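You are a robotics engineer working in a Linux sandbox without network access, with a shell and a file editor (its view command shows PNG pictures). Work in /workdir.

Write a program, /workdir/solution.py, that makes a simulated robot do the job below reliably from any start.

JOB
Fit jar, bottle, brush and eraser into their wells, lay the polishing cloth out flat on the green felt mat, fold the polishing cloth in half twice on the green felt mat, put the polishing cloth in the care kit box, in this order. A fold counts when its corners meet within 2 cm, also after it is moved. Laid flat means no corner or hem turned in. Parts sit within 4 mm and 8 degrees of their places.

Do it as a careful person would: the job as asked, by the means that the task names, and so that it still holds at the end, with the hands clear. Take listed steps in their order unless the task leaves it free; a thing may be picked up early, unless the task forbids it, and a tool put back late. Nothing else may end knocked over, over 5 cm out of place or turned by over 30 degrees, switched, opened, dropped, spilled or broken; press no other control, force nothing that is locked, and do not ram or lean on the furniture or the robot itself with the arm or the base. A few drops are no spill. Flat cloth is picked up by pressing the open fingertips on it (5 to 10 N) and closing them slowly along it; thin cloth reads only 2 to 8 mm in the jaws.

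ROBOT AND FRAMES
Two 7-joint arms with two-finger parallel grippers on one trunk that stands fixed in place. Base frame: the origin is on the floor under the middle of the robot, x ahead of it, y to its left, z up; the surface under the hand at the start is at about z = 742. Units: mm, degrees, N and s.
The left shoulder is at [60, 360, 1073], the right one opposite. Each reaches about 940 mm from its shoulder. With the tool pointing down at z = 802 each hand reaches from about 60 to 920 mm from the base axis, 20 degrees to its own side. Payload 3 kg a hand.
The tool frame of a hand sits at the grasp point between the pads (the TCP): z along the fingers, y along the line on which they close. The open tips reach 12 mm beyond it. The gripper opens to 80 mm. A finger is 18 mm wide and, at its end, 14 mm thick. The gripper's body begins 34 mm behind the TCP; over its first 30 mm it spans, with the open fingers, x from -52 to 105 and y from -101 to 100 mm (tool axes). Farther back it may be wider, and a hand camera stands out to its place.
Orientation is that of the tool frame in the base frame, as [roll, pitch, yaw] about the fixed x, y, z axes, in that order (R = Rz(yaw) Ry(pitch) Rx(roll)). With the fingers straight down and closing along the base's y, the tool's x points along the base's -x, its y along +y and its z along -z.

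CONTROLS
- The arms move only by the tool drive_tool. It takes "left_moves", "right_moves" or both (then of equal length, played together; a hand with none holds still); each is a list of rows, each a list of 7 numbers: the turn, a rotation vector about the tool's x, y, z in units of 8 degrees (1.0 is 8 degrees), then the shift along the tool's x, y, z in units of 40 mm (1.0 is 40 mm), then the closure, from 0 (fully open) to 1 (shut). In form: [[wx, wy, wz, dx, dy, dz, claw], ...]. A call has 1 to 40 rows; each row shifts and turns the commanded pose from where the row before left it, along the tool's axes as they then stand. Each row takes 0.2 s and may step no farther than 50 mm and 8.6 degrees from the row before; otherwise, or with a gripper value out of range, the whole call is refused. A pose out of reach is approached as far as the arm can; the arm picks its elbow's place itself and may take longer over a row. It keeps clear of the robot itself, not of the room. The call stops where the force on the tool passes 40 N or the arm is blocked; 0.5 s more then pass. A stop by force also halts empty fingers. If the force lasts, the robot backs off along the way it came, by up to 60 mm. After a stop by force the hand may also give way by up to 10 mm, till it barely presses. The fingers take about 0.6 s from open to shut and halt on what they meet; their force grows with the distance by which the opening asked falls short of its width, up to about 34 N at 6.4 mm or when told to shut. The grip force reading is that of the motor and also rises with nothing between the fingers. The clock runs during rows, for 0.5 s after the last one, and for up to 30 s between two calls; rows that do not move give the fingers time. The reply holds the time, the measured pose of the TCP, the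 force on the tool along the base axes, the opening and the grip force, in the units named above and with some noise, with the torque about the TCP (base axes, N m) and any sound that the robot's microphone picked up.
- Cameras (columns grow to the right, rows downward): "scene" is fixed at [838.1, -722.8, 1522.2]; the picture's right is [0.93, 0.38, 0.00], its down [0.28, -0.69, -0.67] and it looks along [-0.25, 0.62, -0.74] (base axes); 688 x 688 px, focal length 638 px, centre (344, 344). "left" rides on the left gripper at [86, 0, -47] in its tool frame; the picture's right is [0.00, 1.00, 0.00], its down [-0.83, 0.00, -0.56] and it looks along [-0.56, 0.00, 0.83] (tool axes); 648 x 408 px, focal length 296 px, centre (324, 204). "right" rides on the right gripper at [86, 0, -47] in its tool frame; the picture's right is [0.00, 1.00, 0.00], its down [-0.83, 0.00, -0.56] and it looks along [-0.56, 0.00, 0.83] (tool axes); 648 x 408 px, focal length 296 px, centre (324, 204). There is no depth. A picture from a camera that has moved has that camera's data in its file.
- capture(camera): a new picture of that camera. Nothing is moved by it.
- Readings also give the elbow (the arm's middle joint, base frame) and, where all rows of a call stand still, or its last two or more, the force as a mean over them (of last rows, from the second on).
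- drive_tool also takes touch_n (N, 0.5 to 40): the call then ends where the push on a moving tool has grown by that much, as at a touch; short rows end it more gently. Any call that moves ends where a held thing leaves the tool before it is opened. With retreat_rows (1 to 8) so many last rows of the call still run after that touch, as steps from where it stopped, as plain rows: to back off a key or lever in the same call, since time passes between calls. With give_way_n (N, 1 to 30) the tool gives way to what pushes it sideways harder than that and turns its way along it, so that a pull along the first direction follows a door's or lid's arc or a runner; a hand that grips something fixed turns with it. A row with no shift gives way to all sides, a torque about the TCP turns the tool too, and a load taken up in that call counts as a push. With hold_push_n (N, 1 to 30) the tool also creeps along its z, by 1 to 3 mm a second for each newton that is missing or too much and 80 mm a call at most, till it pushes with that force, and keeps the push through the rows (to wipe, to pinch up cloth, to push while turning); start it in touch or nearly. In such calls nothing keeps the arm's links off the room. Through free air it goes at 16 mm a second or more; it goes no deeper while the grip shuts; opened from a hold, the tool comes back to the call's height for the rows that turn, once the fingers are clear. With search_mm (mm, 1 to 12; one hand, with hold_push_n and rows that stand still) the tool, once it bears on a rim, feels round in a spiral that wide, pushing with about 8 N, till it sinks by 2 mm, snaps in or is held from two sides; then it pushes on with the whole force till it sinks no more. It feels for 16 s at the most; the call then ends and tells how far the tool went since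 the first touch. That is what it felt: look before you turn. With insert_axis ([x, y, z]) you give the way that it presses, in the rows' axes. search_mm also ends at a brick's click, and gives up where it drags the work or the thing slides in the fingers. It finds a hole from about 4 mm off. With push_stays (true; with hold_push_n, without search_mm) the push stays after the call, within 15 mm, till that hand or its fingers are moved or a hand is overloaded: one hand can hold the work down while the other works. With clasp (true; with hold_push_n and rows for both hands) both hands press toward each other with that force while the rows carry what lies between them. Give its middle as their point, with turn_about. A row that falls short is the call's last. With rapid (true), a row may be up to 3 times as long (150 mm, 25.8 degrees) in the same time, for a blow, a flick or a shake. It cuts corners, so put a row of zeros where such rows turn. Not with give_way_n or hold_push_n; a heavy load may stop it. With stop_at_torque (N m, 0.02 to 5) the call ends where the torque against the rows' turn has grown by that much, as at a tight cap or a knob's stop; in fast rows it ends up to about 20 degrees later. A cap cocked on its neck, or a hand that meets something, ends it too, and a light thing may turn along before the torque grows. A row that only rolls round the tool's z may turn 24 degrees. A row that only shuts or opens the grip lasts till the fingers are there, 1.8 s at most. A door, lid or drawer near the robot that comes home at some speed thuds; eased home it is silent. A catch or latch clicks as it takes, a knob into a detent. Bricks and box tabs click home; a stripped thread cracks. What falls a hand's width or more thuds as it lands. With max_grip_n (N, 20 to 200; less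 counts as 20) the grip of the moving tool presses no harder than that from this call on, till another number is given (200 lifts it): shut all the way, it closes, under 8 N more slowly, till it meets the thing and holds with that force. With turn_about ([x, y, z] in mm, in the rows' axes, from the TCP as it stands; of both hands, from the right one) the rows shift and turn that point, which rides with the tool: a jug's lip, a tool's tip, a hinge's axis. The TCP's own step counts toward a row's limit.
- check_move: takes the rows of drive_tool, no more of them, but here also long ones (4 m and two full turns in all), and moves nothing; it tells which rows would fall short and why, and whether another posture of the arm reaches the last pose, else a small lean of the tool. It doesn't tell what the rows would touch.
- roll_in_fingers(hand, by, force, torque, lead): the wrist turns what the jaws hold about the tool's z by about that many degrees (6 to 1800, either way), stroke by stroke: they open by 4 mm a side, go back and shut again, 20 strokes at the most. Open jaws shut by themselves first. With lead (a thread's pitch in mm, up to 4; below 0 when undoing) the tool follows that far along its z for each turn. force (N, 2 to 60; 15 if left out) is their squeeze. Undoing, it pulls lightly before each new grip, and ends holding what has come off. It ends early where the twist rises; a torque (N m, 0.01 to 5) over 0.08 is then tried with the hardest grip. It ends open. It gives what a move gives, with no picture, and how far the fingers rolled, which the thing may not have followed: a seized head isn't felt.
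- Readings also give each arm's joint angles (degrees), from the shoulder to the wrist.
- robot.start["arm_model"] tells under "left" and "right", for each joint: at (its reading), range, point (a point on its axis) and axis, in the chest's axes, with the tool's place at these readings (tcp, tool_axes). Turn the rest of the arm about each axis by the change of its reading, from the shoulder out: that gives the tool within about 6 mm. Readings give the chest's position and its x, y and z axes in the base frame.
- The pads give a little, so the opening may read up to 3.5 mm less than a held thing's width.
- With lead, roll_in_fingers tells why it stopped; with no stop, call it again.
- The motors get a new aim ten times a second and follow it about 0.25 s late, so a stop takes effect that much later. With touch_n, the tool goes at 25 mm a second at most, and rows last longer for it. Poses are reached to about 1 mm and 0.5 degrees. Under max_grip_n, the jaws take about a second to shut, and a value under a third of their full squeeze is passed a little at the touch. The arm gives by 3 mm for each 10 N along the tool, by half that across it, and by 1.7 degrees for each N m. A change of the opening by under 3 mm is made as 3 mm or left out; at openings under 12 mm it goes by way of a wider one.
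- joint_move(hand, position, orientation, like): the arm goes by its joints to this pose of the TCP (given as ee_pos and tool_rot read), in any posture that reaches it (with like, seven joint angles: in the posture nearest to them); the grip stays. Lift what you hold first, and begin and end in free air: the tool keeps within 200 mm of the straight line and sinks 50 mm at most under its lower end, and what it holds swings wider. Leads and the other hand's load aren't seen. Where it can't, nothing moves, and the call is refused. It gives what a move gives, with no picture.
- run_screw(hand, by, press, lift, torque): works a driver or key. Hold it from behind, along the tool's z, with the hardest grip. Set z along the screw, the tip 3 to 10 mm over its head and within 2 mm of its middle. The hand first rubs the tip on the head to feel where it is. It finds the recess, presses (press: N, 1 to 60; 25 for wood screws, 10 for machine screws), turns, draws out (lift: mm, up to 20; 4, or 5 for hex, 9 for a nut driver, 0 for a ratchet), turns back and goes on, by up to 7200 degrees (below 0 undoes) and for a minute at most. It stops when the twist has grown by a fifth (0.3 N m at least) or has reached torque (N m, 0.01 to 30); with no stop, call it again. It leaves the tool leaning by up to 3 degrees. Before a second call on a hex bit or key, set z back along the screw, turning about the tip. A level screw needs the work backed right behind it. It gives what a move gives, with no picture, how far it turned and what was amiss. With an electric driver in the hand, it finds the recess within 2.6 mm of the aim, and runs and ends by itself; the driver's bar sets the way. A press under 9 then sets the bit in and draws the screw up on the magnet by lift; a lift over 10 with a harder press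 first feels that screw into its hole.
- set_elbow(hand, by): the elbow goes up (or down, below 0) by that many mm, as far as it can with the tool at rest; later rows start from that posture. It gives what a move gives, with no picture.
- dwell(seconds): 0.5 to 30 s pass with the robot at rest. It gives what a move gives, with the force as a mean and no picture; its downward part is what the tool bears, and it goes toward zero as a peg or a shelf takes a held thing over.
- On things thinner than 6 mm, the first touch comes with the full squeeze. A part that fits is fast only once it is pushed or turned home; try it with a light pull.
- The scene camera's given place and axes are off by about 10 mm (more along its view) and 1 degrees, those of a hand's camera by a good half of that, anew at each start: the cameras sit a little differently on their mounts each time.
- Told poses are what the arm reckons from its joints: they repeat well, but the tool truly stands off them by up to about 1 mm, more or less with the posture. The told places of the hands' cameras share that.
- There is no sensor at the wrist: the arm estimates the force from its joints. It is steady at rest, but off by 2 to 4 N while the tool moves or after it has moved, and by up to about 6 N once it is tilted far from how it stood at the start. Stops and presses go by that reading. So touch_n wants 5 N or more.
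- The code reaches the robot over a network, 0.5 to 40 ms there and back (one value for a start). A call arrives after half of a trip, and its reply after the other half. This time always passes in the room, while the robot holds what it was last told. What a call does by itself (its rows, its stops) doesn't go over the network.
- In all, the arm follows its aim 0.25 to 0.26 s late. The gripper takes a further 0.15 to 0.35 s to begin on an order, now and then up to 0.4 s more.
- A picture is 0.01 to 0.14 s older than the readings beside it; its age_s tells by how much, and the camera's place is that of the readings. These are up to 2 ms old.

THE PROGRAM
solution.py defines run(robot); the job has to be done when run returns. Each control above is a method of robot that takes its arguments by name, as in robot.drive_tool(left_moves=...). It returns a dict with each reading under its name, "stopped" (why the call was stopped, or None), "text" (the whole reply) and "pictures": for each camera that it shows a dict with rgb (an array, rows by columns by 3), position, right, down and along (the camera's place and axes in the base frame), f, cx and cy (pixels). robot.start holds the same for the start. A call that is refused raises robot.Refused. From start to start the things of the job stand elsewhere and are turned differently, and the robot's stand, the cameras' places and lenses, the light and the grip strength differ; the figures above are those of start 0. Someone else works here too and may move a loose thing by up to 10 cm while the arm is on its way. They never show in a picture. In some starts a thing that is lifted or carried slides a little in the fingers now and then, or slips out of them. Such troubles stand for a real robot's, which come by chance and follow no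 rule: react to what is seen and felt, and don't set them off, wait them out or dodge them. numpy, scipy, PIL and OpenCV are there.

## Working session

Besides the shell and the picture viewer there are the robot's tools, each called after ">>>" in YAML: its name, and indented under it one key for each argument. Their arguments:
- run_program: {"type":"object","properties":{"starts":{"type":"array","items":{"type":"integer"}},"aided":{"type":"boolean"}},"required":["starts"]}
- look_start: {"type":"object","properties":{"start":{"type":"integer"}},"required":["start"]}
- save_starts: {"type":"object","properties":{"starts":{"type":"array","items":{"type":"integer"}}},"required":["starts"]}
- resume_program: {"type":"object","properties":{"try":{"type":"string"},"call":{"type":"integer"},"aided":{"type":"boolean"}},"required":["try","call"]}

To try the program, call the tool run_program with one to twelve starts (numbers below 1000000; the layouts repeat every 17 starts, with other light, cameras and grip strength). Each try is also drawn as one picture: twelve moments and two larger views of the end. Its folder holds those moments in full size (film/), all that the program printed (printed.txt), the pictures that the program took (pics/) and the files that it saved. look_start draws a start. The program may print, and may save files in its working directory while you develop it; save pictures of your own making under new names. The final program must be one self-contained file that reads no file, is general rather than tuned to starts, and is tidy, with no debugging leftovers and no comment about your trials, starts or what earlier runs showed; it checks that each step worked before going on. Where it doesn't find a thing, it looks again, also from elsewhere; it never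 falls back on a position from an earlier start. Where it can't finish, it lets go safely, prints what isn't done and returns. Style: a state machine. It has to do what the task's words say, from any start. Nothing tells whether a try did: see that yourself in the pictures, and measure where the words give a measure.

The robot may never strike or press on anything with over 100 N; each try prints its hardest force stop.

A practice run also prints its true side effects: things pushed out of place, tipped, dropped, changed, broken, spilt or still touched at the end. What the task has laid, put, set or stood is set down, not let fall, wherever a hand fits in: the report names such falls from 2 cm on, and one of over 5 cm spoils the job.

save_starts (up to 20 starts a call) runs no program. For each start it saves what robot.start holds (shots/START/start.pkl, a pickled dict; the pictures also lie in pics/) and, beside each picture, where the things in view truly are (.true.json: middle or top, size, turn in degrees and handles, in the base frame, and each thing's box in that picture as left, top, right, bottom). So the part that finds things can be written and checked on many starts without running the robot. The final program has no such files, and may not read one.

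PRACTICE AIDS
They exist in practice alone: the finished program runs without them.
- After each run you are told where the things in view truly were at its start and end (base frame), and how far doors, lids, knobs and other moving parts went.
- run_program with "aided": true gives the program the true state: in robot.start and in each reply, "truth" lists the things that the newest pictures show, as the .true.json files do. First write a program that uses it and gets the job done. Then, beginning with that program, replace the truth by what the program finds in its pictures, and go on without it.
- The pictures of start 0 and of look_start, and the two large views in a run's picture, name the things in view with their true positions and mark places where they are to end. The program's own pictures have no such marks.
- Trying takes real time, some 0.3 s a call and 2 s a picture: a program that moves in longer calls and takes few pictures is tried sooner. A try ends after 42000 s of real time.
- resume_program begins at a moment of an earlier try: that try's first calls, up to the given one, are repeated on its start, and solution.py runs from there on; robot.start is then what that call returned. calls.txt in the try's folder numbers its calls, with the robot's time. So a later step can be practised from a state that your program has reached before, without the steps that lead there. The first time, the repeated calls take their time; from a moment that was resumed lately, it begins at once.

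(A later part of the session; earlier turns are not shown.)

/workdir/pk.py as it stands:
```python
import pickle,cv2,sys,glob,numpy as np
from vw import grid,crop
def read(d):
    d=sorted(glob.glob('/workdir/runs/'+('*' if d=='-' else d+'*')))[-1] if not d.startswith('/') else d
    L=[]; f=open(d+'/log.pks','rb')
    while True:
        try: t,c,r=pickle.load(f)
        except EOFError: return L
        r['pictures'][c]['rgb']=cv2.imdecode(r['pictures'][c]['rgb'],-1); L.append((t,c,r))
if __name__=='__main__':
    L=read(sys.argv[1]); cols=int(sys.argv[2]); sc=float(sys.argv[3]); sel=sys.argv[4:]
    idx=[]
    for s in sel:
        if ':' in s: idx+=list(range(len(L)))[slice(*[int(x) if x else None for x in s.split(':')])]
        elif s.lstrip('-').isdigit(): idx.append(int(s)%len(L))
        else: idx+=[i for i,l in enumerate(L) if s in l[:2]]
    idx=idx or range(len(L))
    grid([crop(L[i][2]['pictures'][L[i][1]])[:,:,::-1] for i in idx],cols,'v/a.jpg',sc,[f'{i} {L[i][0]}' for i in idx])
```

```bash
cd /workdir && grep -n "def stow_cloth" -A32 old_cloth3.txt old_cloth4.txt x1.py x2.py | cut -c1-220 | head -150; ls runs | awk -F_ '{print $1}' | sort | uniq -c | tail -32 | tr '\n' ' '; cat at.py
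```

```text
old_cloth3.txt:328:    def stow_cloth(self):
old_cloth3.txt-329-        cloth, arms = self.see_cloth(), self.arms
old_cloth3.txt-330-        point, facing = cloth.edge(RIGHT + cloth.yaw, -ASIDE)
old_cloth3.txt-331-        tray = self.box((*TRAY_CENTRE, 0))
old_cloth3.txt-332-
old_cloth3.txt-333-        def at(way, z, lean):
old_cloth3.txt-334-            return vec(*(point + heading(facing) * way), z, facing + 90, 0, lean)
old_cloth3.txt-335-
old_cloth3.txt-336-        def open_by(gap):
old_cloth3.txt-337-            return {"right": at(gap / 2 - DEPTH, MAT_Z + 45, math.degrees(4 / (max(gap, 16) + 14)))}
old_cloth3.txt-338-
old_cloth3.txt-339-        self.bring("right", at_height(open_by(DEPTH + 8)["right"], TRAVEL_Z), DEPTH + 8)
old_cloth3.txt-340-        if not self.cloth_stayed("right", 8):
old_cloth3.txt-341-            return self.stow_cloth
old_cloth3.txt-342-        self.clamp(open_by, DEPTH + 8, PIN_N)
old_cloth3.txt-343-        self.show("shut", "right")
old_cloth3.txt-344-
old_cloth3.txt-345-        def over_tray(way, z):
old_cloth3.txt-346-            return vec(*self.box((TRAY_CENTRE[0] - ASIDE - 5, DEPTH - 32 - way, 0))[:2], z, self.box.yaw, 0, 30)
old_cloth3.txt-347-
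old_cloth3.txt-348-        arms.go("right", at(10 - DEPTH, 785, 10), at(30 - DEPTH, CARRY_Z, 20), step=15)
old_cloth3.txt-349-        self.show("lifted", "right")
old_cloth3.txt-350-        arms.go("right", over_tray(-65, CARRY_Z), over_tray(13, CARRY_Z), over_tray(45, 805), over_tray(60, 790), step=15)
old_cloth3.txt-351-        self.show("laid", "right")
old_cloth3.txt-352-        arms.set_gap({"right": 24})
old_cloth3.txt-353-        arms.go("right", over_tray(80, 825), step=15)
old_cloth3.txt-354-        self.cloth.centre = tray[:2]
old_cloth3.txt-355-        return self.check_all
old_cloth3.txt-356-
old_cloth3.txt-357-    def check_all(self):
old_cloth3.txt-358-        self.see_cloth(TRAY_FLOOR + 3)
old_cloth3.txt-359-        return None
--
old_cloth4.txt:297:    def stow_cloth(self):
old_cloth4.txt-298-        cloth, arms = self.see_cloth(), self.arms
old_cloth4.txt-299-        point, facing = cloth.edge(RIGHT + cloth.yaw, -ASIDE)
old_cloth4.txt-300-        tray = self.box((*TRAY_CENTRE, 0))
old_cloth4.txt-301-
old_cloth4.txt-302-        def at(way, z, lean):
old_cloth4.txt-303-            return vec(*(point + heading(facing) * way), z, facing + 90, 0, lean)
old_cloth4.txt-304-
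old_cloth4.txt-305-        def open_by(gap):
old_cloth4.txt-306-            return {"right": at(gap / 2 - DEPTH, MAT_Z + 45, math.degrees(4 / (max(gap, 16) + 14)))}
old_cloth4.txt-307-
old_cloth4.txt-308-        self.bring("right", at_height(open_by(DEPTH + 8)["right"], TRAVEL_Z), DEPTH + 8)
old_cloth4.txt-309-        if not self.cloth_stayed("right", 8):
old_cloth4.txt-310-            return self.stow_cloth
old_cloth4.txt-311-        self.clamp(open_by, DEPTH + 8, PIN_N)
old_cloth4.txt-312-        self.show("shut", "right")
old_cloth4.txt-313-
old_cloth4.txt-314-        def over_tray(way, z):
old_cloth4.txt-315-            return vec(*self.box((TRAY_CENTRE[0] - ASIDE - 5, DEPTH - 32 - way, 0))[:2], z, self.box.yaw, 0, 30)
old_cloth4.txt-316-
old_cloth4.txt-317-        arms.go("right", at(10 - DEPTH, 785, 10), at(30 - DEPTH, CARRY_Z, 20), step=15)
old_cloth4.txt-318-        self.show("lifted", "right")
old_cloth4.txt-319-        arms.go("right", over_tray(-65, CARRY_Z), over_tray(13, CARRY_Z), over_tray(45, 805), over_tray(60, 790), step=15)
old_cloth4.txt-320-        self.show("laid", "right")
old_cloth4.txt-321-        arms.set_gap({"right": 24})
old_cloth4.txt-322-        arms.go("right", over_tray(80, 825), step=15)
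old_cloth4.txt-323-        self.cloth.centre = tray[:2]
old_cloth4.txt-324-        return self.check_all
old_cloth4.txt-325-
old_cloth4.txt-326-    def check_all(self):
old_cloth4.txt-327-        self.see_cloth(TRAY_FLOOR + 3)
old_cloth4.txt-328-        return None
      1 049       1 050       1 051       4 052       1 053       6 054      12 056       6 057       1 058       1 059       1 060       1 061       1 062       1 063       1 064       1 065       1 066       1 067      12 068      12 069      12 070       1 071       1 072      12 073      12 074       1 075       1 076       1 077       1 078      12 079      12 080      12 081 # python3 at.py RUN [from_state]: the '@' lines and resting cloth from a state on
import sys,glob,re,numpy as np
def spread(C): return max(round(float(np.linalg.norm(np.subtract(C[i],C[j])))) for i in range(4) for j in range(4))
frm=sys.argv[2] if len(sys.argv)>2 else 'line_up_strip'
for d in sorted(glob.glob('/workdir/runs/'+sys.argv[1]+'*'),key=lambda d:int(d.split('start')[-1])):
    print(d.split('/')[-1],*[l for l in open(d+'/printed.txt').read().split('\n') if 'VARIANT' in l]); st=''; on=False; cur=None
    for l in open(d+'/trace.txt'):
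        if l.startswith('=='): st=l.split()[1]; on|=st==frm
        m=re.match(r'\s+truth polishing cloth (\[\[.*\]\])(.*)',l)
        if m: cur=np.array(eval(m[1])),m[2]
        if not on: continue
        f=lambda C:' '.join('%d,%d,%d'%(p[0],p[1],p[2]-742) for p in C)
        if l.startswith('   @'): print('     ',l.split()[1],f(cur[0]),'M%d'%spread(cur[0]),l[l.find(' o '):].strip().replace(' ',''))
        if '> cloth share' in l: print('  ',st[:8],f(cur[0]),'MAX %d'%spread(cur[0]) if spread(cur[0])<200 else '')
```

```bash
cd /workdir && python3 at.py 081 fold_twice 2>&1 | cut -c1-200 | head -120; ls runs/081_start129 | head -60
```

```text
081_start121 VARIANT depth 25 pin 0 hang 0
   fold_twi 518,70,1 821,64,2 819,66,3 514,77,3 
      shut 536,75,1 801,62,2 795,66,3 533,83,2 M269 o[3.2,3.0][666,60,760]
      hanging 758,61,14 784,59,13 795,65,25 749,63,14 M47 o[3.2][762,56,905]
   fold_twi 654,62,4 656,64,6 650,71,6 646,67,1 MAX 12
   turn_pac 677,62,4 679,64,6 674,71,6 669,67,1 MAX 12
      tapy 678,55,4 680,57,6 675,62,7 669,60,1 M12 o[0.0][642,74,801]
      tapx 674,56,4 675,58,6 671,63,7 668,61,1 M9 o[0.0][681,30,800]
   stow_clo 674,56,4 675,58,6 671,63,7 668,61,1 MAX 9
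      above 674,56,4 675,58,6 671,63,7 668,61,1 M9 o[79.8][538,-48,890]
      down 674,56,4 675,58,6 671,63,7 668,61,1 M9 o[79.8][538,-48,755]
      gathered 675,53,4 676,52,6 669,60,6 668,59,1 M12 o[23.7][539,-48,755]
      shut 673,51,3 674,49,6 664,58,6 666,57,1 M13 o[6.2][538,-48,756]
      hanging 655,32,109 652,34,118 642,44,122 644,28,104 M24 o[6.2][584,-10,986]
      over 747,-263,108 744,-261,117 732,-251,120 739,-269,103 M26 o[6.2][680,-307,985]
      landing 675,-332,6 668,-331,7 652,-329,7 669,-332,5 M23 o[6.2][598,-388,871]
      laid 676,-334,8 670,-332,9 661,-322,10 669,-334,6 M19 o[6.2][554,-432,763]
      loosed 676,-334,8 669,-332,9 660,-322,10 669,-334,6 M20 o[48.1][554,-432,763]
      rest 676,-334,8 670,-332,9 660,-322,10 669,-334,6 M20 o[80.0][602,-372,1030]
      rest 679,-345,8 672,-344,9 662,-334,10 672,-346,6 M20 o[79.8][602,-370,1031]
081_start122 VARIANT depth 33 pin 0 hang 0
   fold_twi 521,98,1 822,94,2 817,96,3 512,102,2 
      shut 540,101,1 804,88,2 798,92,3 535,104,2 M269 o[3.3,3.0][668,86,761]
      hanging 769,86,16 779,85,14 804,96,29 761,87,15 M46 o[3.3][763,84,907]
   fold_twi 655,86,2 658,90,5 649,102,6 648,90,1 MAX 18
   turn_pac 670,87,2 673,92,5 664,104,6 663,91,1 MAX 18
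      tapy 671,86,2 674,90,6 666,102,6 663,89,1 M17 o[0.0][640,104,800]
      tapx 670,87,2 671,91,6 663,103,6 662,90,1 M18 o[0.0][677,61,800]
   stow_clo 670,87,2 671,91,6 663,103,6 662,90,1 MAX 18
      above 670,87,2 671,91,6 663,103,6 662,90,1 M18 o[79.9][553,-17,890]
      down 670,87,2 671,91,6 661,105,5 662,90,1 M20 o[79.9][553,-16,757]
      gathered 668,87,2 672,85,5 658,101,6 659,91,1 M21 o[22.4][554,-17,757]
      shut 665,89,2 670,78,7 647,98,9 656,92,1 M31 o[4.3][552,-16,758]
      hanging 678,60,123 683,66,127 661,92,141 587,38,63 M120 o[4.3][594,27,986]
      over 769,-177,123 772,-172,126 751,-144,140 677,-198,62 M120 o[4.3][682,-206,985]
      landing 686,-260,7 688,-256,10 669,-226,25 643,-241,5 M48 o[4.3][600,-288,870]
      laid 688,-273,5 693,-273,7 661,-238,5 642,-246,5 M58 o[4.3][562,-326,764]
      loosed 687,-269,5 693,-264,7 662,-240,5 642,-246,5 M54 o[48.2][562,-326,763]
      rest 687,-268,5 693,-262,7 662,-240,5 642,-246,5 M53 o[79.9][604,-268,1030]
081_start123 VARIANT depth 17 pin 1 hang 0
   fold_twi 519,70,1 821,66,2 819,68,3 512,73,2 
      shut 539,77,1 800,67,2 798,68,3 534,80,2 M266 o[3.4,3.6][668,59,762]
      hanging 785,65,19 786,60,17 800,66,27 765,70,14 M38 o[3.4][764,58,906]
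   fold_twi 650,70,3 653,64,6 645,73,6 643,76,1 MAX 16
   turn_pac 671,71,3 674,65,6 668,73,7 665,77,1 MAX 16
      tapy 672,69,4 675,64,6 668,71,7 664,72,1 M14 o[0.0][637,80,800]
      tapx 668,70,4 671,64,5 666,72,6 663,74,1 M13 o[0.0][679,34,800]
   stow_clo 668,70,4 671,64,5 666,72,6 663,74,1 MAX 13
      above 668,70,4 671,64,5 666,72,6 663,74,1 M13 o[80.0][540,-64,890]
      down 669,70,3 671,63,4 666,71,7 663,74,1 M14 o[79.8][540,-64,754]
      gathered 669,70,3 671,63,4 666,71,7 663,74,1 M14 o[23.1][540,-63,754]
      shut 669,70,3 671,63,4 666,71,7 663,74,1 M14 o[6.3][540,-63,756]
      hanging 628,41,94 638,34,101 633,42,107 606,15,80 M47 o[6.3][581,-19,985]
      over 730,-251,92 739,-258,99 736,-248,105 702,-285,79 M57 o[6.3][681,-307,984]
      landing 671,-298,5 678,-309,5 670,-306,7 645,-351,5 M59 o[6.3][600,-388,870]
      laid 673,-307,5 678,-319,8 672,-313,8 639,-363,5 M66 o[6.3][550,-436,762]
      loosed 673,-308,5 679,-318,8 673,-311,8 639,-364,5 M66 o[48.3][550,-437,763]
      rest 672,-308,5 679,-318,7 673,-311,8 638,-364,5 M66 o[80.0][604,-371,1030]
      rest 673,-320,5 680,-329,8 674,-323,9 643,-379,5 M66 o[79.8][604,-371,1031]
081_start124 VARIANT depth 25 pin 1 hang 0
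   fold_twi 520,99,1 823,91,3 818,94,3 514,103,2 
      shut 527,97,1 813,78,3 801,87,3 533,108,1 M287 o[2.7,3.6][667,87,761]
   fold_twi 520,103,1 824,79,2 819,85,3 517,109,2 
      shut 538,110,1 801,82,2 798,85,3 534,114,2 M269 o[3.3,3.3][667,85,761]
      hanging 777,82,16 803,75,22 806,86,29 760,88,15 M48 o[3.3][762,77,906]
   fold_twi 656,90,3 661,83,6 656,94,7 649,95,1 MAX 18
   turn_pac 669,103,3 676,97,6 669,108,7 661,107,1 MAX 19
      tapy 670,97,2 678,91,6 671,101,6 661,100,1 M20 o[0.9][635,110,800]
      tapx 668,98,3 671,90,6 666,102,7 660,101,1 M16 o[0.9][680,73,800]
   stow_clo 668,98,3 671,90,6 666,102,7 660,101,1 MAX 16
      above 668,98,3 671,90,6 666,102,7 660,101,1 M16 o[79.5][550,-26,890]
      down 667,98,2 671,91,2 666,101,9 660,101,1 M15 o[79.5][550,-26,755]
      gathered 667,98,2 671,91,2 666,101,9 660,101,1 M15 o[24.3][551,-25,755]
      shut 667,98,2 671,91,2 666,101,8 660,101,1 M15 o[6.6][550,-26,756]
      hanging 631,69,99 632,72,104 626,85,105 623,65,96 M22 o[6.6][590,19,985]
      over 725,-163,99 725,-158,104 718,-146,103 717,-168,96 M23 o[6.6][680,-207,984]
      landing 663,-226,5 660,-222,5 653,-211,5 654,-232,5 M21 o[6.6][598,-288,870]
      laid 665,-225,7 665,-223,9 662,-210,10 656,-232,5 M23 o[6.6][553,-331,762]
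      loosed 665,-224,7 665,-221,9 662,-208,10 656,-231,5 M24 o[48.3][553,-331,763]
      rest 665,-224,8 666,-223,10 664,-210,10 656,-232,5 M24 o[80.1][602,-268,1030]
      rest 670,-236,8 671,-235,10 667,-223,10 661,-244,5 M22 o[79.5][602,-267,1030]
081_start125 VARIANT depth 33 pin 1 hang 0
   fold_twi 517,71,1 822,65,2 823,66,4 520,76,3 
      shut 517,68,1 816,60,3 800,66,3 537,80,2 M299 o[2.5,2.2][671,59,761]
   fold_twi 514,69,1 820,61,2 819,62,3 523,77,2 
      shut 524,60,1 805,65,3 798,70,3 534,65,2 M281 o[2.5,13.5][667,53,760]
   fold_twi 517,63,1 823,64,2 822,67,3 525,68,2 
      shut 528,53,1 811,63,2 801,71,3 533,56,2 M283 o[2.5,12.0][670,53,761]
   fold_twi 521,53,1 826,64,1 826,67,3 523,55,3 
      shut 529,45,1 813,69,3 808,73,3 537,49,2 M285 o[2.2,14.0][674,48,761]
   fold_twi 517,46,1 824,73,1 825,76,3 524,49,2 
      shut 532,19,1 814,68,3 806,74,3 537,31,1 M286 o[2.5,3.8][672,49,761]
   fold_twi 523,27,1 825,76,2 823,80,3 529,39,2 
      shut 534,9,1 812,77,3 804,82,3 546,23,2 M286 o[2.5,4.0][679,48,760]
   fold_twi 530,23,1 833,80,3 828,85,3 533,31,2 
      shut 550,16,1 810,83,2 807,87,3 551,18,3 M268 o[4.5,3.8][682,46,761]
      hanging 770,59,11 806,71,14 806,79,20 763,50,15 M52 o[4.2][776,63,905]
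   fold_twi 672,41,3 672,48,6 667,54,7 667,32,1 MAX 23
   turn_pac 676,34,3 677,40,6 673,46,7 670,26,1 MAX 21
      tapy 676,34,3 677,39,6 674,45,7 670,26,1 M20 o[0.0][637,47,800]
      tapx 671,34,3 671,39,5 668,45,6 668,27,1 M19 o[0.0][681,3,800]
   stow_clo 671,34,3 671,39,5 668,45,6 668,27,1 MAX 19
      above 671,34,3 671,39,5 668,45,6 668,27,1 M19 o[80.0][557,-90,890]
      down 671,34,2 671,39,4 667,44,7 668,27,1 M18 o[80.0][557,-89,756]
      gathered 671,34,2 671,38,4 667,44,7 668,27,1 M18 o[24.5][557,-88,757]
      shut 671,34,3 671,38,4 667,44,8 668,27,1 M18 o[7.5][557,-88,757]
      hanging 649,-18,108 649,-8,109 652,-1,108 650,-56,87 M59 o[6.5][596,-43,985]
      over 734,-289,108 736,-278,109 741,-271,109 729,-329,87 M63 o[6.5][681,-306,986]
      landing 662,-363,5 664,-352,5 668,-344,5 670,-392,5 M48 o[6.5][598,-388,870]
      laid 663,-361,5 662,-349,5 664,-339,5 673,-392,7 M54 o[6.8][560,-426,764]
      loosed 664,-359,5 662,-345,5 663,-335,5 675,-389,7 M55 o[47.8][560,-426,763]
      rest 664,-358,6 662,-345,5 663,-335,5 675,-388,8 M54 o[79.8][603,-370,1030]
      rest 669,-368,6 666,-354,5 666,-345,5 682,-397,8 M54 o[80.0][603,-370,1030]
081_start126 VARIANT depth 17 pin 0 hang -15
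   fold_twi 520,70,1 824,62,2 819,64,3 515,76,2 
      shut 538,75,1 806,58,3 801,61,3 535,81,2 M272 o[3.2,3.2][669,59,762]
      hanging 785,61,17 788,57,15 808,67,34 763,64,15 M49 o[3.2][765,54,907]
   fold_twi 655,69,3 659,63,6 645,76,6 644,74,1 MAX 19
   turn_pac 680,67,3 684,62,6 672,75,6 670,73,1 MAX 18
      tapy 681,62,3 685,56,6 673,70,6 670,66,1 M19 o[0.0][639,78,800]
calls.txt
film
film.png
log.pks
pics
printed.txt
snap_0.0_001_survey.pkl
snap_100.0_017_choose_part.pkl
snap_100.0_018_take_part.pkl
snap_109.1_019_carry_part.pkl
snap_115.7_020_insert_part.pkl
snap_121.0_021_let_go.pkl
snap_125.0_022_choose_part.pkl
snap_125.0_023_study_cloth.pkl
snap_131.7_024_smooth_cloth.pkl
snap_143.4_025_study_cloth.pkl
snap_152.0_026_smooth_cloth.pkl
snap_167.0_027_study_cloth.pkl
snap_17.6_002_choose_part.pkl
snap_17.6_003_take_part.pkl
snap_174.2_028_centre_cloth.pkl
snap_189.1_029_study_cloth.pkl
snap_197.0_030_fold_once.pkl
snap_227.7_031_turn_strip.pkl
snap_238.9_032_fold_twice.pkl
snap_288.6_033_turn_packet.pkl
snap_331.0_034_stow_cloth.pkl
snap_381.8_035_check_all.pkl
snap_42.7_004_carry_part.pkl
snap_45.8_005_insert_part.pkl
snap_50.4_006_let_go.pkl
snap_53.2_007_choose_part.pkl
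snap_53.2_008_take_part.pkl
snap_62.7_009_carry_part.pkl
snap_66.0_010_insert_part.pkl
snap_73.2_011_let_go.pkl
snap_75.8_012_choose_part.pkl
snap_75.8_013_take_part.pkl
snap_85.2_014_carry_part.pkl
snap_89.7_015_insert_part.pkl
snap_96.9_016_let_go.pkl
solution.py
trace.txt
```

```bash
cd /workdir && for r in 068 069 070 073 074 079 080; do echo "== $r"; grep -l "def stow_cloth" runs/${r}_*/solution.py | head -1; done; sed -n '/def clamp/,/^$/p' old_cloth4.txt; grep -n "^DEPTH\|^ASIDE\|^PIN_N\|^CARRY_Z" old_cloth4.txt; python3 at.py 073 stow_cloth 2>&1 | cut -c1-160 | head -70
```

```text
== 068
runs/068_start37/solution.py
== 069
runs/069_start49/solution.py
== 070
runs/070_start61/solution.py
== 073
runs/073_start73/solution.py
== 074
runs/074_start85/solution.py
== 079
runs/079_start100/solution.py
== 080
runs/080_start109/solution.py
    def clamp(self, poses_at, gap, force):
        """Pins the cloth with one fingertip and shuts the other against it; poses_at(opening) gives the hands' poses."""
        arms = self.arms

073_start73 VARIANT 15 lay 1 iron first
   stow_clo 549,50,4 550,30,8 537,12,6 546,44,1 MAX 40
   check_al 553,-171,25 556,-179,15 539,-214,5 548,-171,9 MAX 49
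073_start74 VARIANT 15 lay 2 iron first
   stow_clo 543,-54,4 553,-59,6 544,-70,6 542,-65,1 MAX 16
   check_al 542,-277,8 556,-277,11 545,-294,10 540,-291,5 MAX 22
073_start75 VARIANT 17 lay 0 iron first
   stow_clo 545,-50,4 555,-72,7 545,-88,6 540,-51,1 MAX 38
   check_al 547,-278,9 563,-299,11 551,-311,11 549,-271,5 MAX 40
073_start76 VARIANT 17 lay 1 iron first
   stow_clo 593,37,3 601,36,7 599,31,7 596,35,1 MAX 9
   check_al 589,-196,7 593,-198,12 572,-225,5 591,-193,5 MAX 37
073_start77 VARIANT 17 lay 2 iron first
073_start78 VARIANT 15 lay 0 tap first
   stow_clo 553,3,4 563,3,6 536,-39,2 549,-2,1 MAX 50
   check_al 557,-221,24 572,-221,28 539,-264,5 551,-221,10 MAX 59
073_start79 VARIANT 15 lay 1 tap first
073_start80 VARIANT 15 lay 2 tap first
   stow_clo 541,-55,4 554,-61,7 542,-78,6 540,-61,1 MAX 23
   check_al 541,-55,4 554,-61,7 542,-78,6 539,-61,1 MAX 23
073_start81 VARIANT 17 lay 0 tap first
   stow_clo 593,-7,3 595,-17,7 590,-25,7 593,-17,1 MAX 19
   check_al 598,-221,18 599,-228,17 577,-266,5 594,-230,5 MAX 51
073_start82 VARIANT 17 lay 1 tap first
073_start83 VARIANT 17 lay 2 tap first
   stow_clo 548,43,3 549,49,5 542,41,6 555,37,1 MAX 14
   check_al 539,-201,7 539,-201,9 534,-209,10 546,-204,5 MAX 14
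073_start84 VARIANT 15 lay 0 iron first
   stow_clo 537,-54,4 558,-57,7 544,-79,7 537,-60,1 MAX 26
   check_al 539,-284,8 570,-294,10 555,-308,9 545,-273,5 MAX 37
```

```bash
cd /workdir && python3 at.py 081 stow_cloth 2>&1 | cut -c1-160 | sed -n '/start126/,$p' | grep -v "over\|above\|down" | head -80
```

```text
081_start126 VARIANT depth 17 pin 0 hang -15
   stow_clo 678,63,3 679,56,6 671,71,6 669,67,1 MAX 17
      gathered 679,62,3 679,54,6 672,70,6 670,67,1 M17 o[24.2][540,-58,754]
      shut 679,60,3 680,53,6 672,69,6 671,66,1 M18 o[2.5][541,-59,756]
      hanging 606,15,73 611,13,75 605,32,78 590,7,70 M30 o[2.2][584,-16,985]
      landing 656,-321,6 663,-323,7 656,-306,5 643,-323,5 M21 o[2.2][599,-388,870]
      laid 656,-321,7 663,-323,9 656,-306,5 643,-323,5 M21 o[2.2][549,-438,763]
      loosed 656,-322,7 663,-324,9 656,-307,7 644,-324,5 M21 o[48.2][549,-438,764]
      rest 603,-381,7 637,-438,16 613,-405,8 598,-385,5 M67 o[80.0][602,-371,1030]
      rest 598,-382,7 633,-439,16 608,-406,8 594,-386,5 M67 o[80.0][602,-370,1030]
081_start127 VARIANT depth 25 pin 0 hang -15
   stow_clo 718,110,1 710,84,5 720,93,6 695,111,1 MAX 31
      gathered 720,110,1 712,80,9 719,84,13 697,113,1 M38 o[22.9][590,-25,756]
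      shut 712,110,1 708,74,11 715,78,15 688,112,1 M46 o[3.4][589,-25,757]
      hanging 644,83,84 658,70,115 670,61,114 612,90,90 M69 o[3.4][629,19,985]
      landing 687,-197,9 687,-227,7 696,-243,5 660,-188,5 M66 o[3.4][648,-288,871]
      laid 687,-196,6 685,-229,14 699,-240,10 659,-188,7 M66 o[3.4][606,-332,764]
      loosed 687,-196,6 685,-229,14 698,-240,10 660,-188,5 M65 o[48.3][606,-332,764]
      rest 687,-196,6 684,-230,16 698,-240,12 660,-188,5 M65 o[80.0][652,-268,1030]
081_start128 VARIANT depth 33 pin 0 hang -15
   stow_clo 674,63,3 676,54,5 672,67,7 670,68,1 MAX 16
      gathered 669,64,3 674,50,6 661,64,7 664,69,1 M22 o[23.2][548,-47,757]
      shut 669,63,3 674,47,6 659,60,6 663,68,1 M24 o[5.0][547,-48,758]
      hanging 639,35,107 662,25,120 659,33,124 618,33,80 M60 o[5.0][593,-7,985]
      landing 659,-377,6 672,-396,12 668,-390,16 654,-368,6 M34 o[5.0][598,-438,872]
      laid 674,-373,7 682,-397,5 678,-392,6 654,-392,5 M28 o[5.0][559,-476,765]
      loosed 676,-372,7 683,-395,5 679,-390,7 654,-393,5 M30 o[47.9][559,-476,765]
      rest 676,-372,7 683,-395,5 680,-389,7 654,-393,5 M30 o[80.1][603,-421,1030]
081_start129 VARIANT depth 17 pin 1 hang -15
   stow_clo 674,59,3 677,51,6 670,66,6 667,64,1 MAX 17
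      gathered 673,58,3 677,50,3 671,65,7 667,64,1 M17 o[22.2][538,-58,754]
      shut 673,58,3 677,50,3 671,65,7 667,64,1 M17 o[2.4][538,-58,756]
      hanging 601,9,73 613,11,77 606,29,78 591,12,72 M23 o[2.4][582,-16,985]
      landing 654,-271,5 664,-272,8 654,-256,8 643,-267,5 M22 o[2.4][598,-337,871]
      laid 655,-271,7 664,-272,10 654,-257,10 644,-267,5 M21 o[2.4][549,-386,764]
      loosed 655,-271,7 664,-272,10 654,-256,10 644,-267,5 M21 o[48.3][549,-386,764]
      rest 653,-271,7 661,-307,10 656,-290,10 644,-268,5 M43 o[80.1][602,-318,1030]
      rest 655,-278,7 665,-313,10 659,-297,10 646,-276,5 M42 o[79.8][601,-319,1029]
081_start130 VARIANT depth 25 pin 1 hang -15
   stow_clo 672,90,3 674,90,6 662,106,1 666,95,1 MAX 21
      gathered 672,90,3 675,89,4 662,106,9 666,94,1 M22 o[23.0][538,-26,756]
      shut 672,90,3 675,89,4 662,106,9 666,94,1 M22 o[3.4][536,-26,757]
      hanging 624,53,83 634,55,85 624,68,99 601,56,76 M35 o[3.4][576,18,985]
      landing 673,-221,5 682,-223,5 664,-215,6 660,-216,5 M23 o[3.4][598,-288,871]
      laid 676,-220,5 684,-224,5 670,-210,5 660,-216,5 M25 o[3.4][554,-332,763]
      loosed 675,-220,5 684,-221,5 670,-207,5 660,-216,5 M25 o[48.2][554,-332,763]
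      rest 675,-220,5 684,-221,5 670,-208,5 660,-216,5 M25 o[80.0][602,-268,1030]
      rest 680,-232,5 688,-233,5 673,-221,5 664,-230,5 M24 o[80.0][602,-268,1030]
081_start131 VARIANT depth 33 pin 1 hang -15
   stow_clo 674,64,3 679,60,7 663,76,3 667,69,1 MAX 23
      gathered 674,64,4 678,59,7 663,76,8 667,69,1 M23 o[23.6][556,-46,757]
      shut 674,64,4 678,59,7 663,76,8 667,69,1 M23 o[7.0][556,-46,758]
      hanging 649,17,98 661,38,102 643,60,106 622,9,81 M61 o[6.2][601,-7,985]
      landing 673,-333,5 669,-321,5 644,-311,5 655,-346,9 M37 o[6.2][599,-388,870]
      laid 675,-335,5 671,-311,7 645,-308,5 657,-347,5 M41 o[6.4][563,-426,766]
      loosed 675,-335,5 670,-309,6 645,-308,5 657,-347,5 M41 o[48.4][563,-426,767]
      rest 674,-334,5 674,-316,7 648,-294,5 657,-347,5 M54 o[80.0][604,-370,1030]
      rest 683,-347,5 682,-329,7 654,-310,5 667,-362,5 M54 o[80.0][605,-370,1030]
081_start132 VARIANT depth 17 pin 0 hang 0
   stow_clo 723,59,3 724,53,6 723,65,8 719,63,1 MAX 12
      gathered 724,59,3 725,52,6 724,64,7 720,63,1 M13 o[22.8][586,-56,755]
      shut 725,57,3 725,50,6 725,62,7 721,61,1 M13 o[2.7][586,-57,755]
      hanging 661,21,82 670,16,84 660,29,84 647,20,82 M23 o[2.7][631,-18,985]
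      landing 710,-266,5 718,-271,8 707,-257,9 691,-267,5 M27 o[2.7][649,-337,869]
      laid 710,-266,5 718,-271,8 707,-258,9 691,-267,5 M27 o[2.7][600,-386,761]
      loosed 710,-266,5 718,-271,8 708,-258,9 692,-267,5 M26 o[47.9][600,-386,762]
      rest 681,-362,7 655,-400,5 695,-348,5 643,-343,5 M66 o[80.2][653,-319,1030]
      rest 681,-362,7 655,-400,5 695,-348,5 643,-343,5 M66 o[79.8][653,-319,1029]
```

```bash
cd /workdir && cat pt.py; python3 pt.py 4 0.62 shut:right,hanging:right,laid:right,loosed:right 081_start129 081_start132 081_start126; grep -n "loosed" -A8 runs/081_start129/trace.txt | cut -c1-230 | head -30
```

```text
# python3 pt.py COLS SCALE state tag:cam,tag:cam run run ...
import sys
from pk import read
from vw import grid
ims=[];lab=[]
for r in sys.argv[4:]:
    L=read(r)
    for w in sys.argv[3].split(','):
        t,c,*n=w.split(':'); m=[i for i,x in enumerate(L) if x[0]==t and x[1][0]==c]
        if not m: continue
        i=m[int(n[0]) if n else -1]; im=L[i][2]['pictures'][L[i][1]]['rgb'][:,:,::-1]
        if c=='s':
            import cv2; im=cv2.resize(im[180:490,60:552],(648,408))
        ims.append(im); lab.append(f'{r} {i} {t}')
grid(ims,int(sys.argv[1]),'v/a.jpg',float(sys.argv[2]),lab)
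538:#271 pic 67 right loosed
539-     truth polish brush [774, -379, 768]
540-     truth polishing cloth [[655, -271, 749], [664, -272, 752], [654, -256, 752], [644, -267, 747]] 0.25 795.0
541-     truth care kit box [616, -320, 746]
542-     truth care kit box [655, -320, 755]
543:   @ loosed [[655, -271, 749], [664, -272, 752], [654, -256, 752], [644, -267, 747]] 795.0 o [48.3] [549, -386, 764]
544-#272 t=381.8 real 16 n=6   | r [548.7, -386.7, 860.1] [-179.8, 0.1, -135.1] F[0.4, 0.3, -0.1] o48.6 g0
545-   cpu 1.0
546-== check_all  (after call 272)
547-#273 t=382.7 real 2 n=2   | r [548.5, -385.7, 890.0] [-179.8, 0.1, -135.1] F[0.4, 0.3, -0.3] o48.6 g0
548-#274 t=384.6 real 4 n=7   | r [601.5, -318.5, 1030.1] [-179.7, -19.9, -177.8] F[0.0, 0.3, -0.4] o80.1 g0
549-#275 pic 68 right check_all
550-     truth polishing cloth [[653, -271, 749], [661, -307, 752], [656, -290, 752], [644, -268, 747]] 0.26 791.0
551-     truth care kit box [616, -320, 746]Traceback (most recent call last):
  File "/workdir/pt.py", line 15, in <module>
    grid(ims,int(sys.argv[1]),'v/a.jpg',float(sys.argv[2]),lab)
    ~~~~^^^^^^^^^^^^^^^^^^^^^^^^^^^^^^^^^^^^^^^^^^^^^^^^^^^^^^^
  File "/workdir/vw.py", line 4, in grid
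    h=max(i.shape[0] for i in ims); w=max(i.shape[1] for i in ims); T=[]
ValueError: max() iterable argument is empty
```

View /workdir/v/a.jpg

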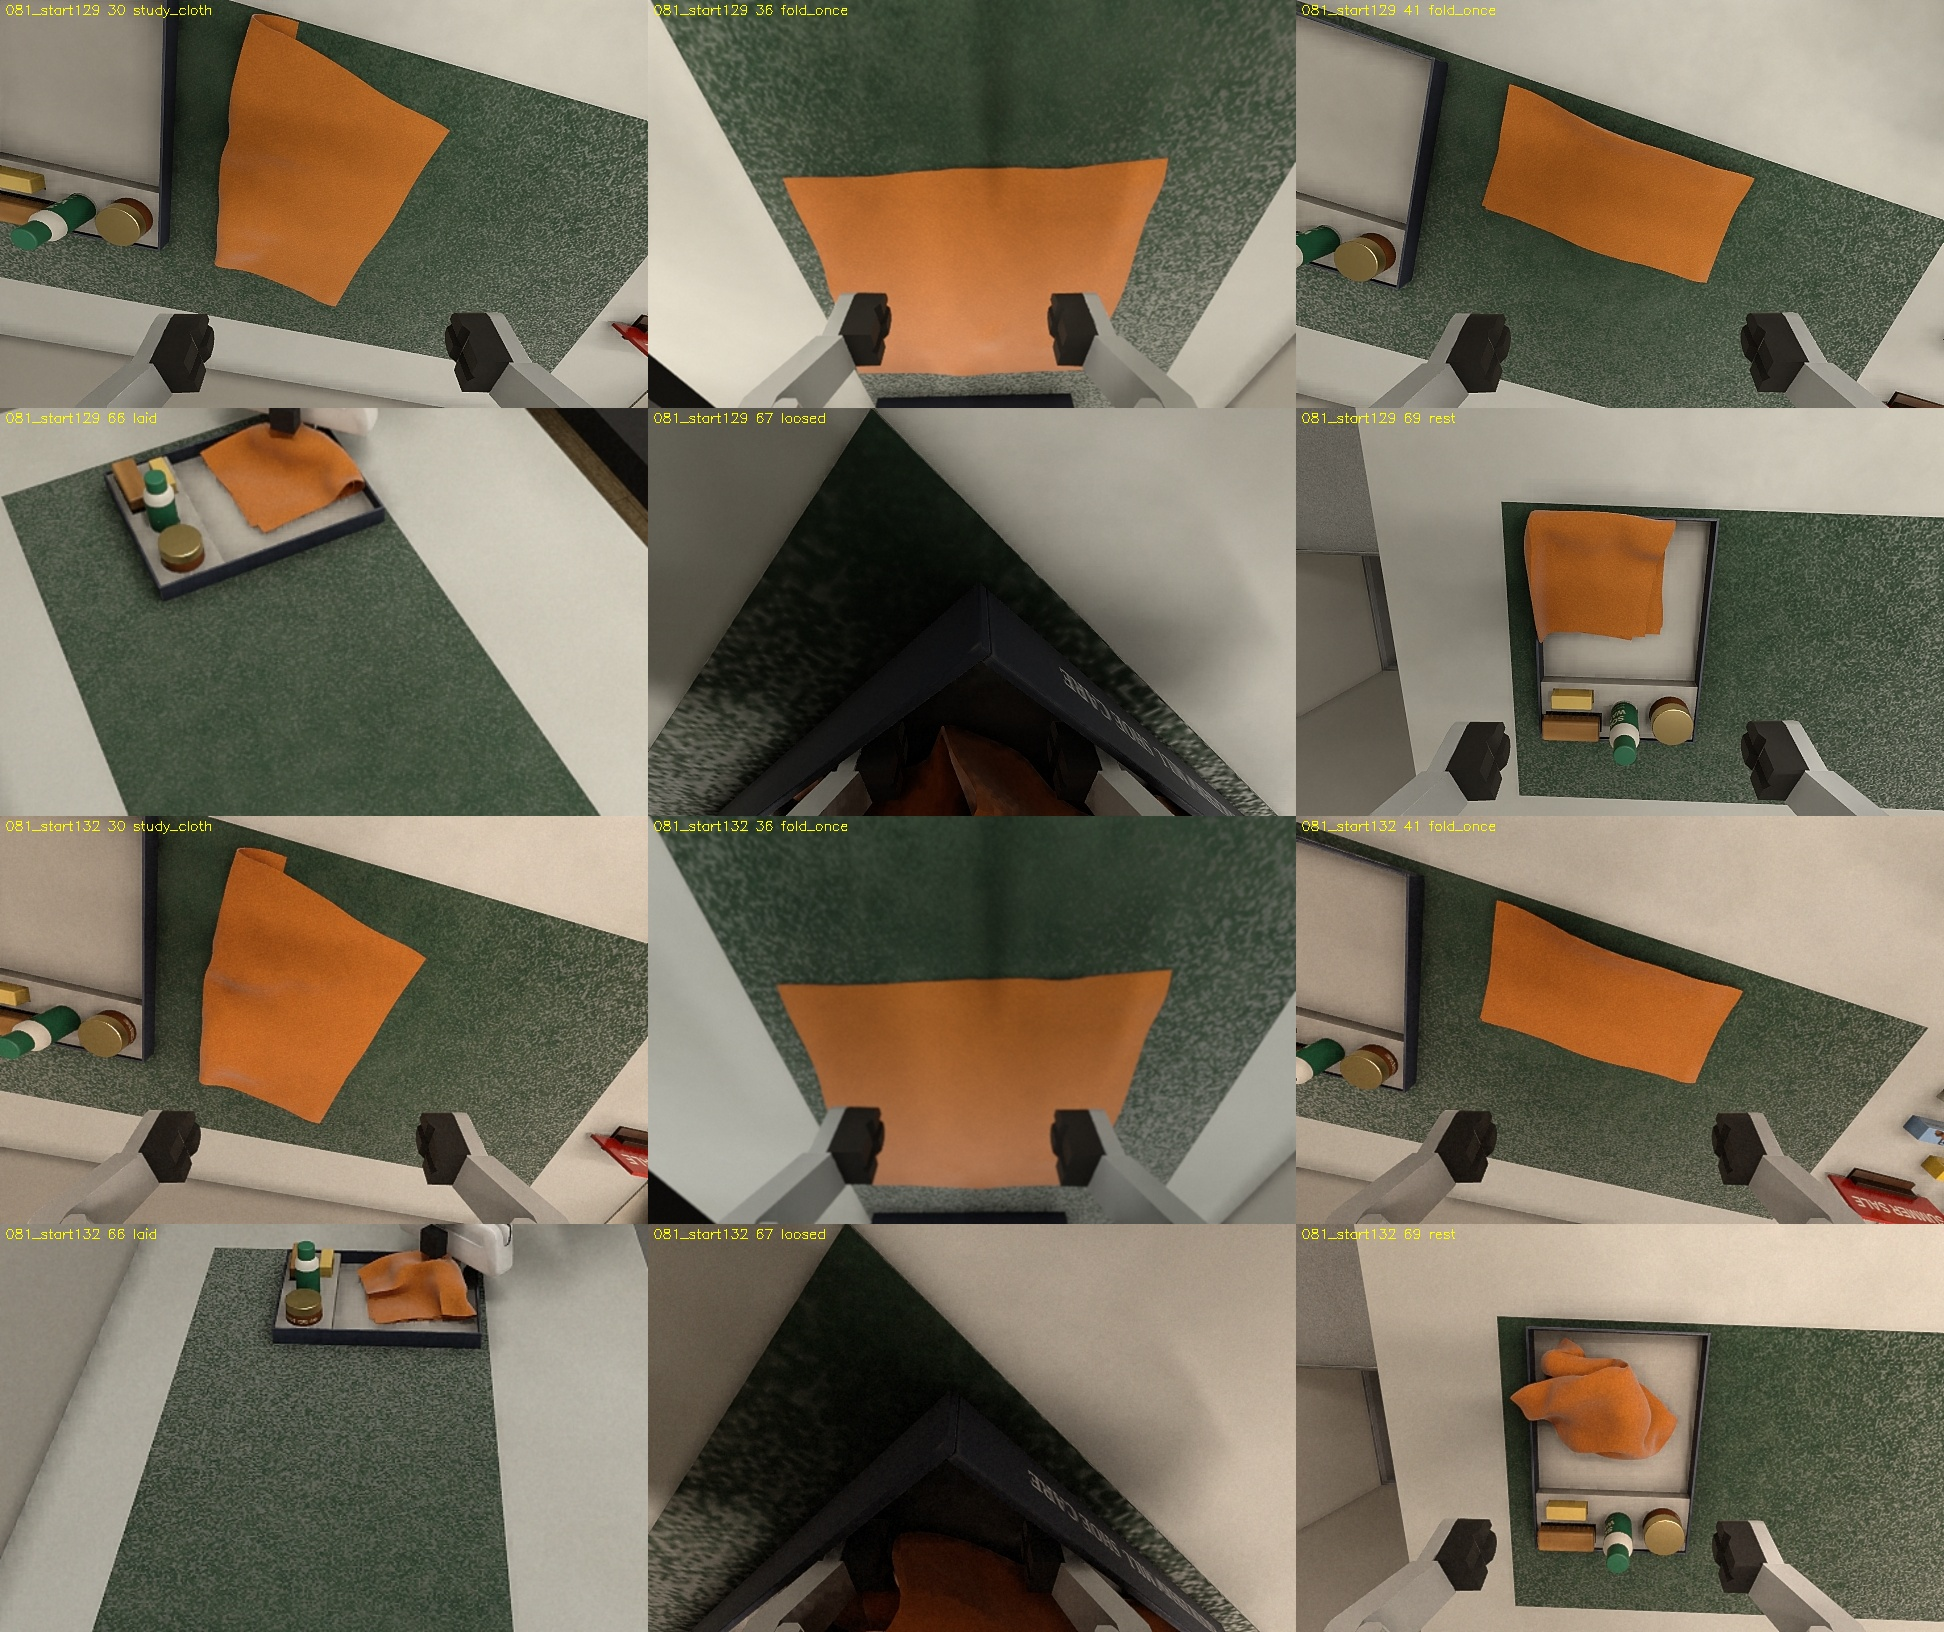

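```bash
cd /workdir && python3 pt.py 4 0.75 x shut:r,hanging:r,hanging:s,landing:s 081_start129 081_start132
```

```text
Traceback (most recent call last):
  File "/workdir/pt.py", line 7, in <module>
    L=read(r)
  File "/workdir/pk.py", line 4, in read
    d=sorted(glob.glob('/workdir/runs/'+('*' if d=='-' else d+'*')))[-1] if not d.startswith('/') else d
      ~~~~~~~~~~~~~~~~~~~~~~~~~~~~~~~~~~~~~~~~~~~~~~~~~~~~~~~~~~~~~~^^^^
IndexError: list index out of range
```

View /workdir/v/a.jpg

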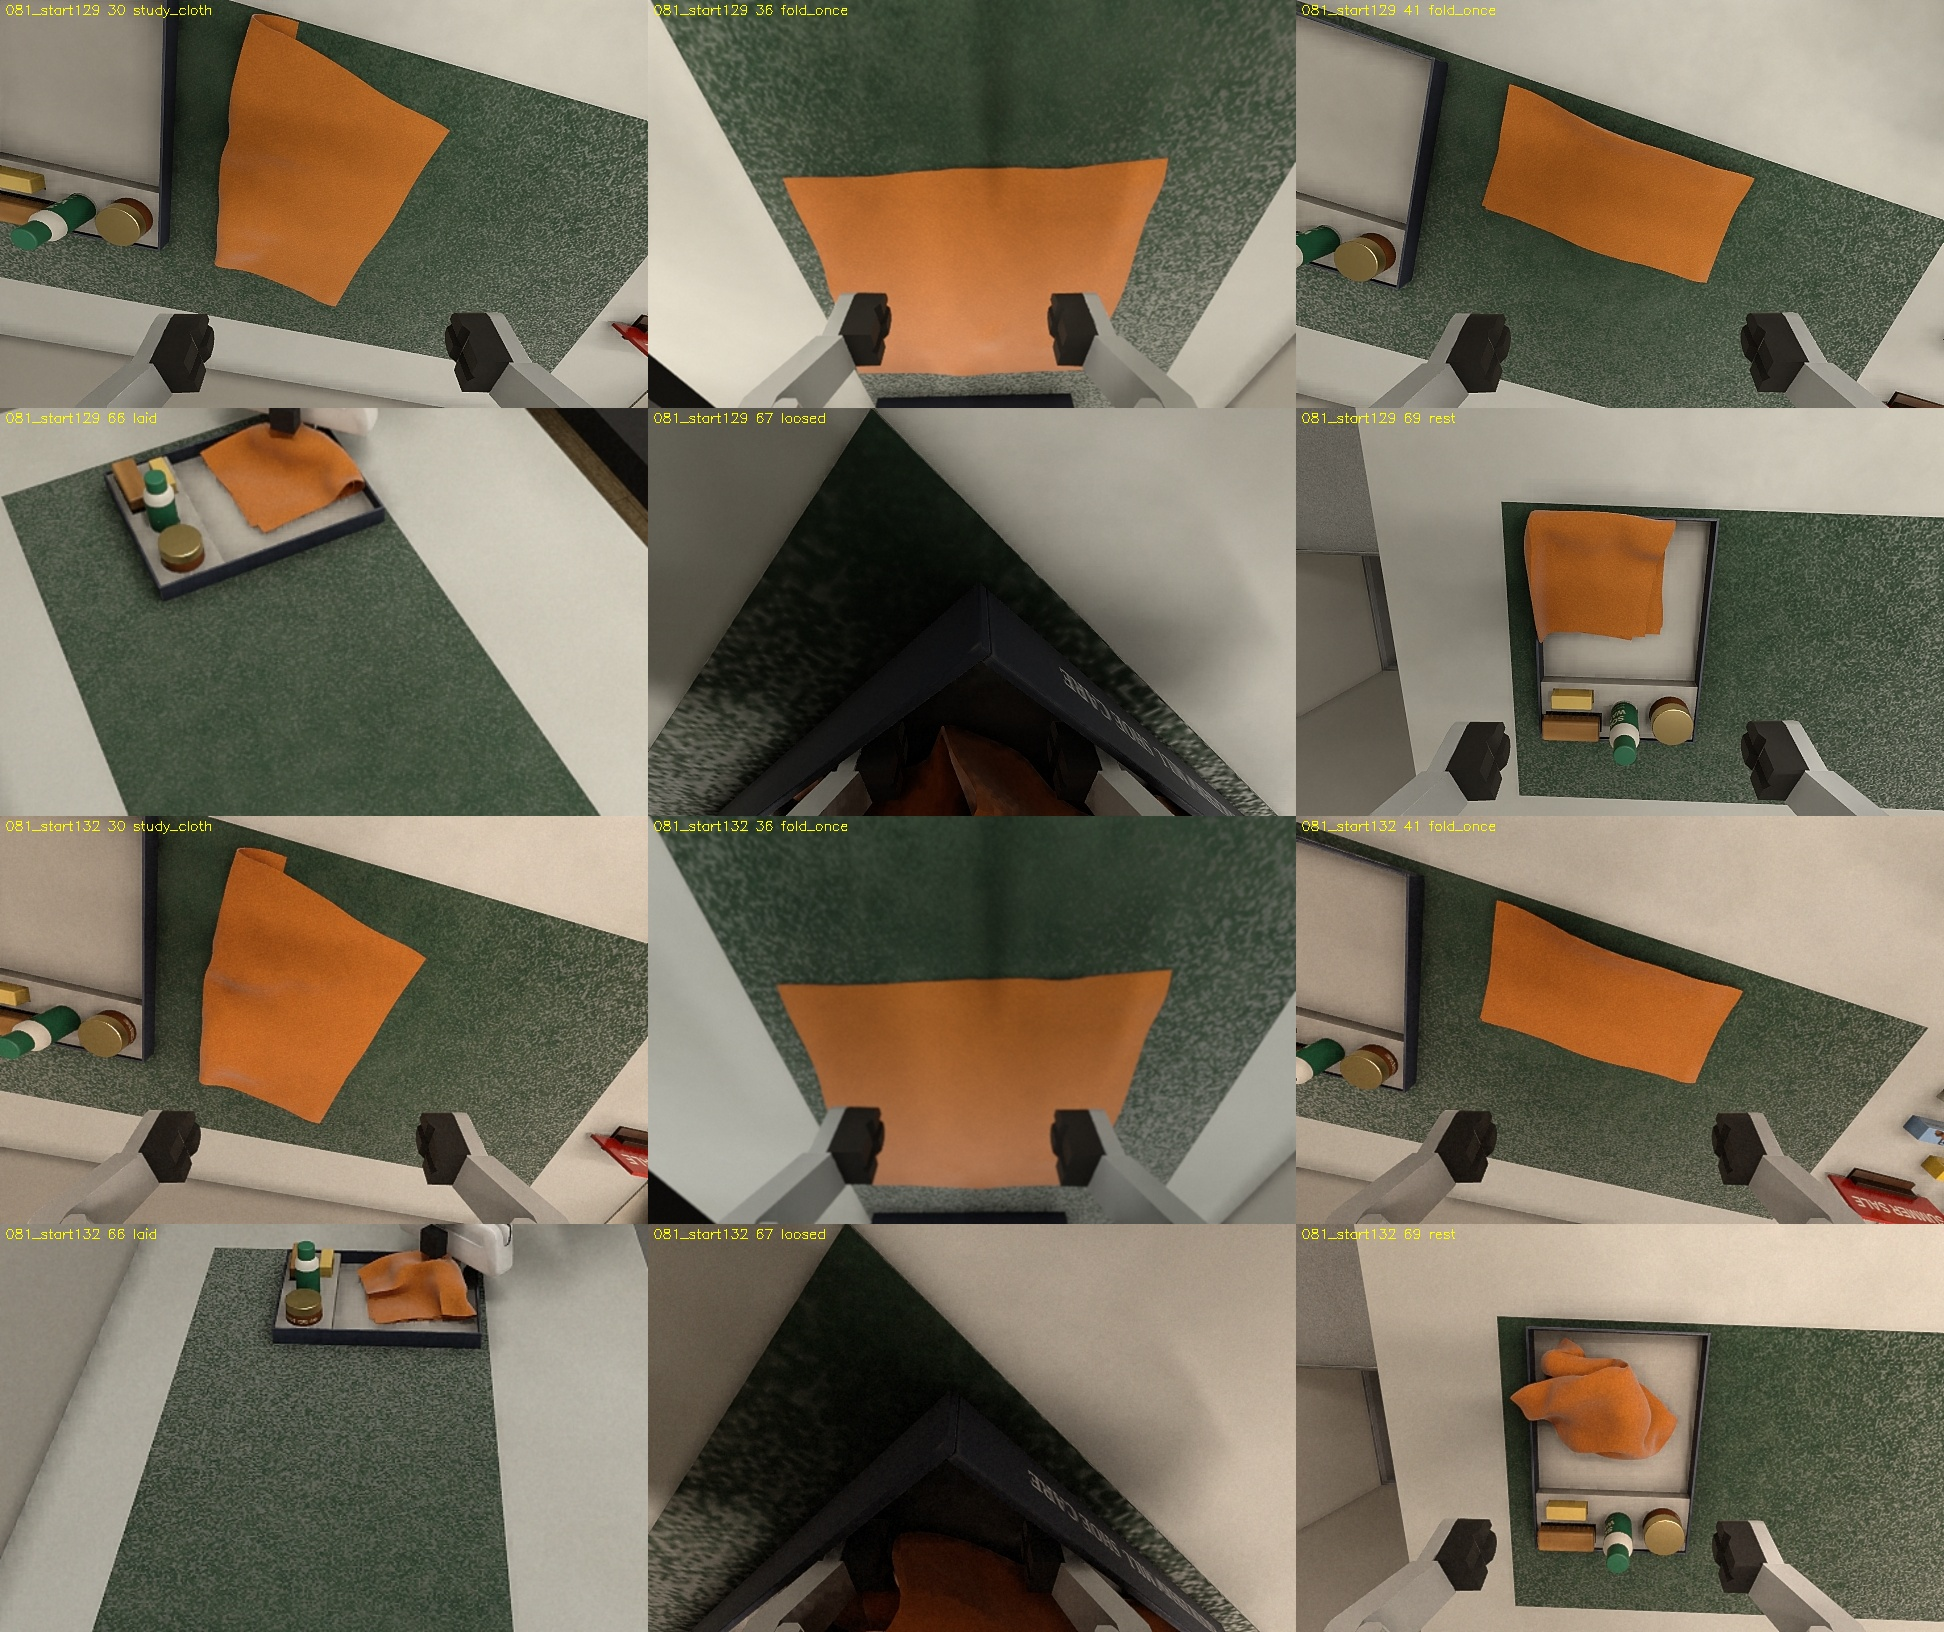

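```bash
cd /workdir && python3 pt.py 4 0.62 shut:r,hanging:r,hanging:s,landing:s 081_start129 081_start132 && echo ok
```

```text
ok
```

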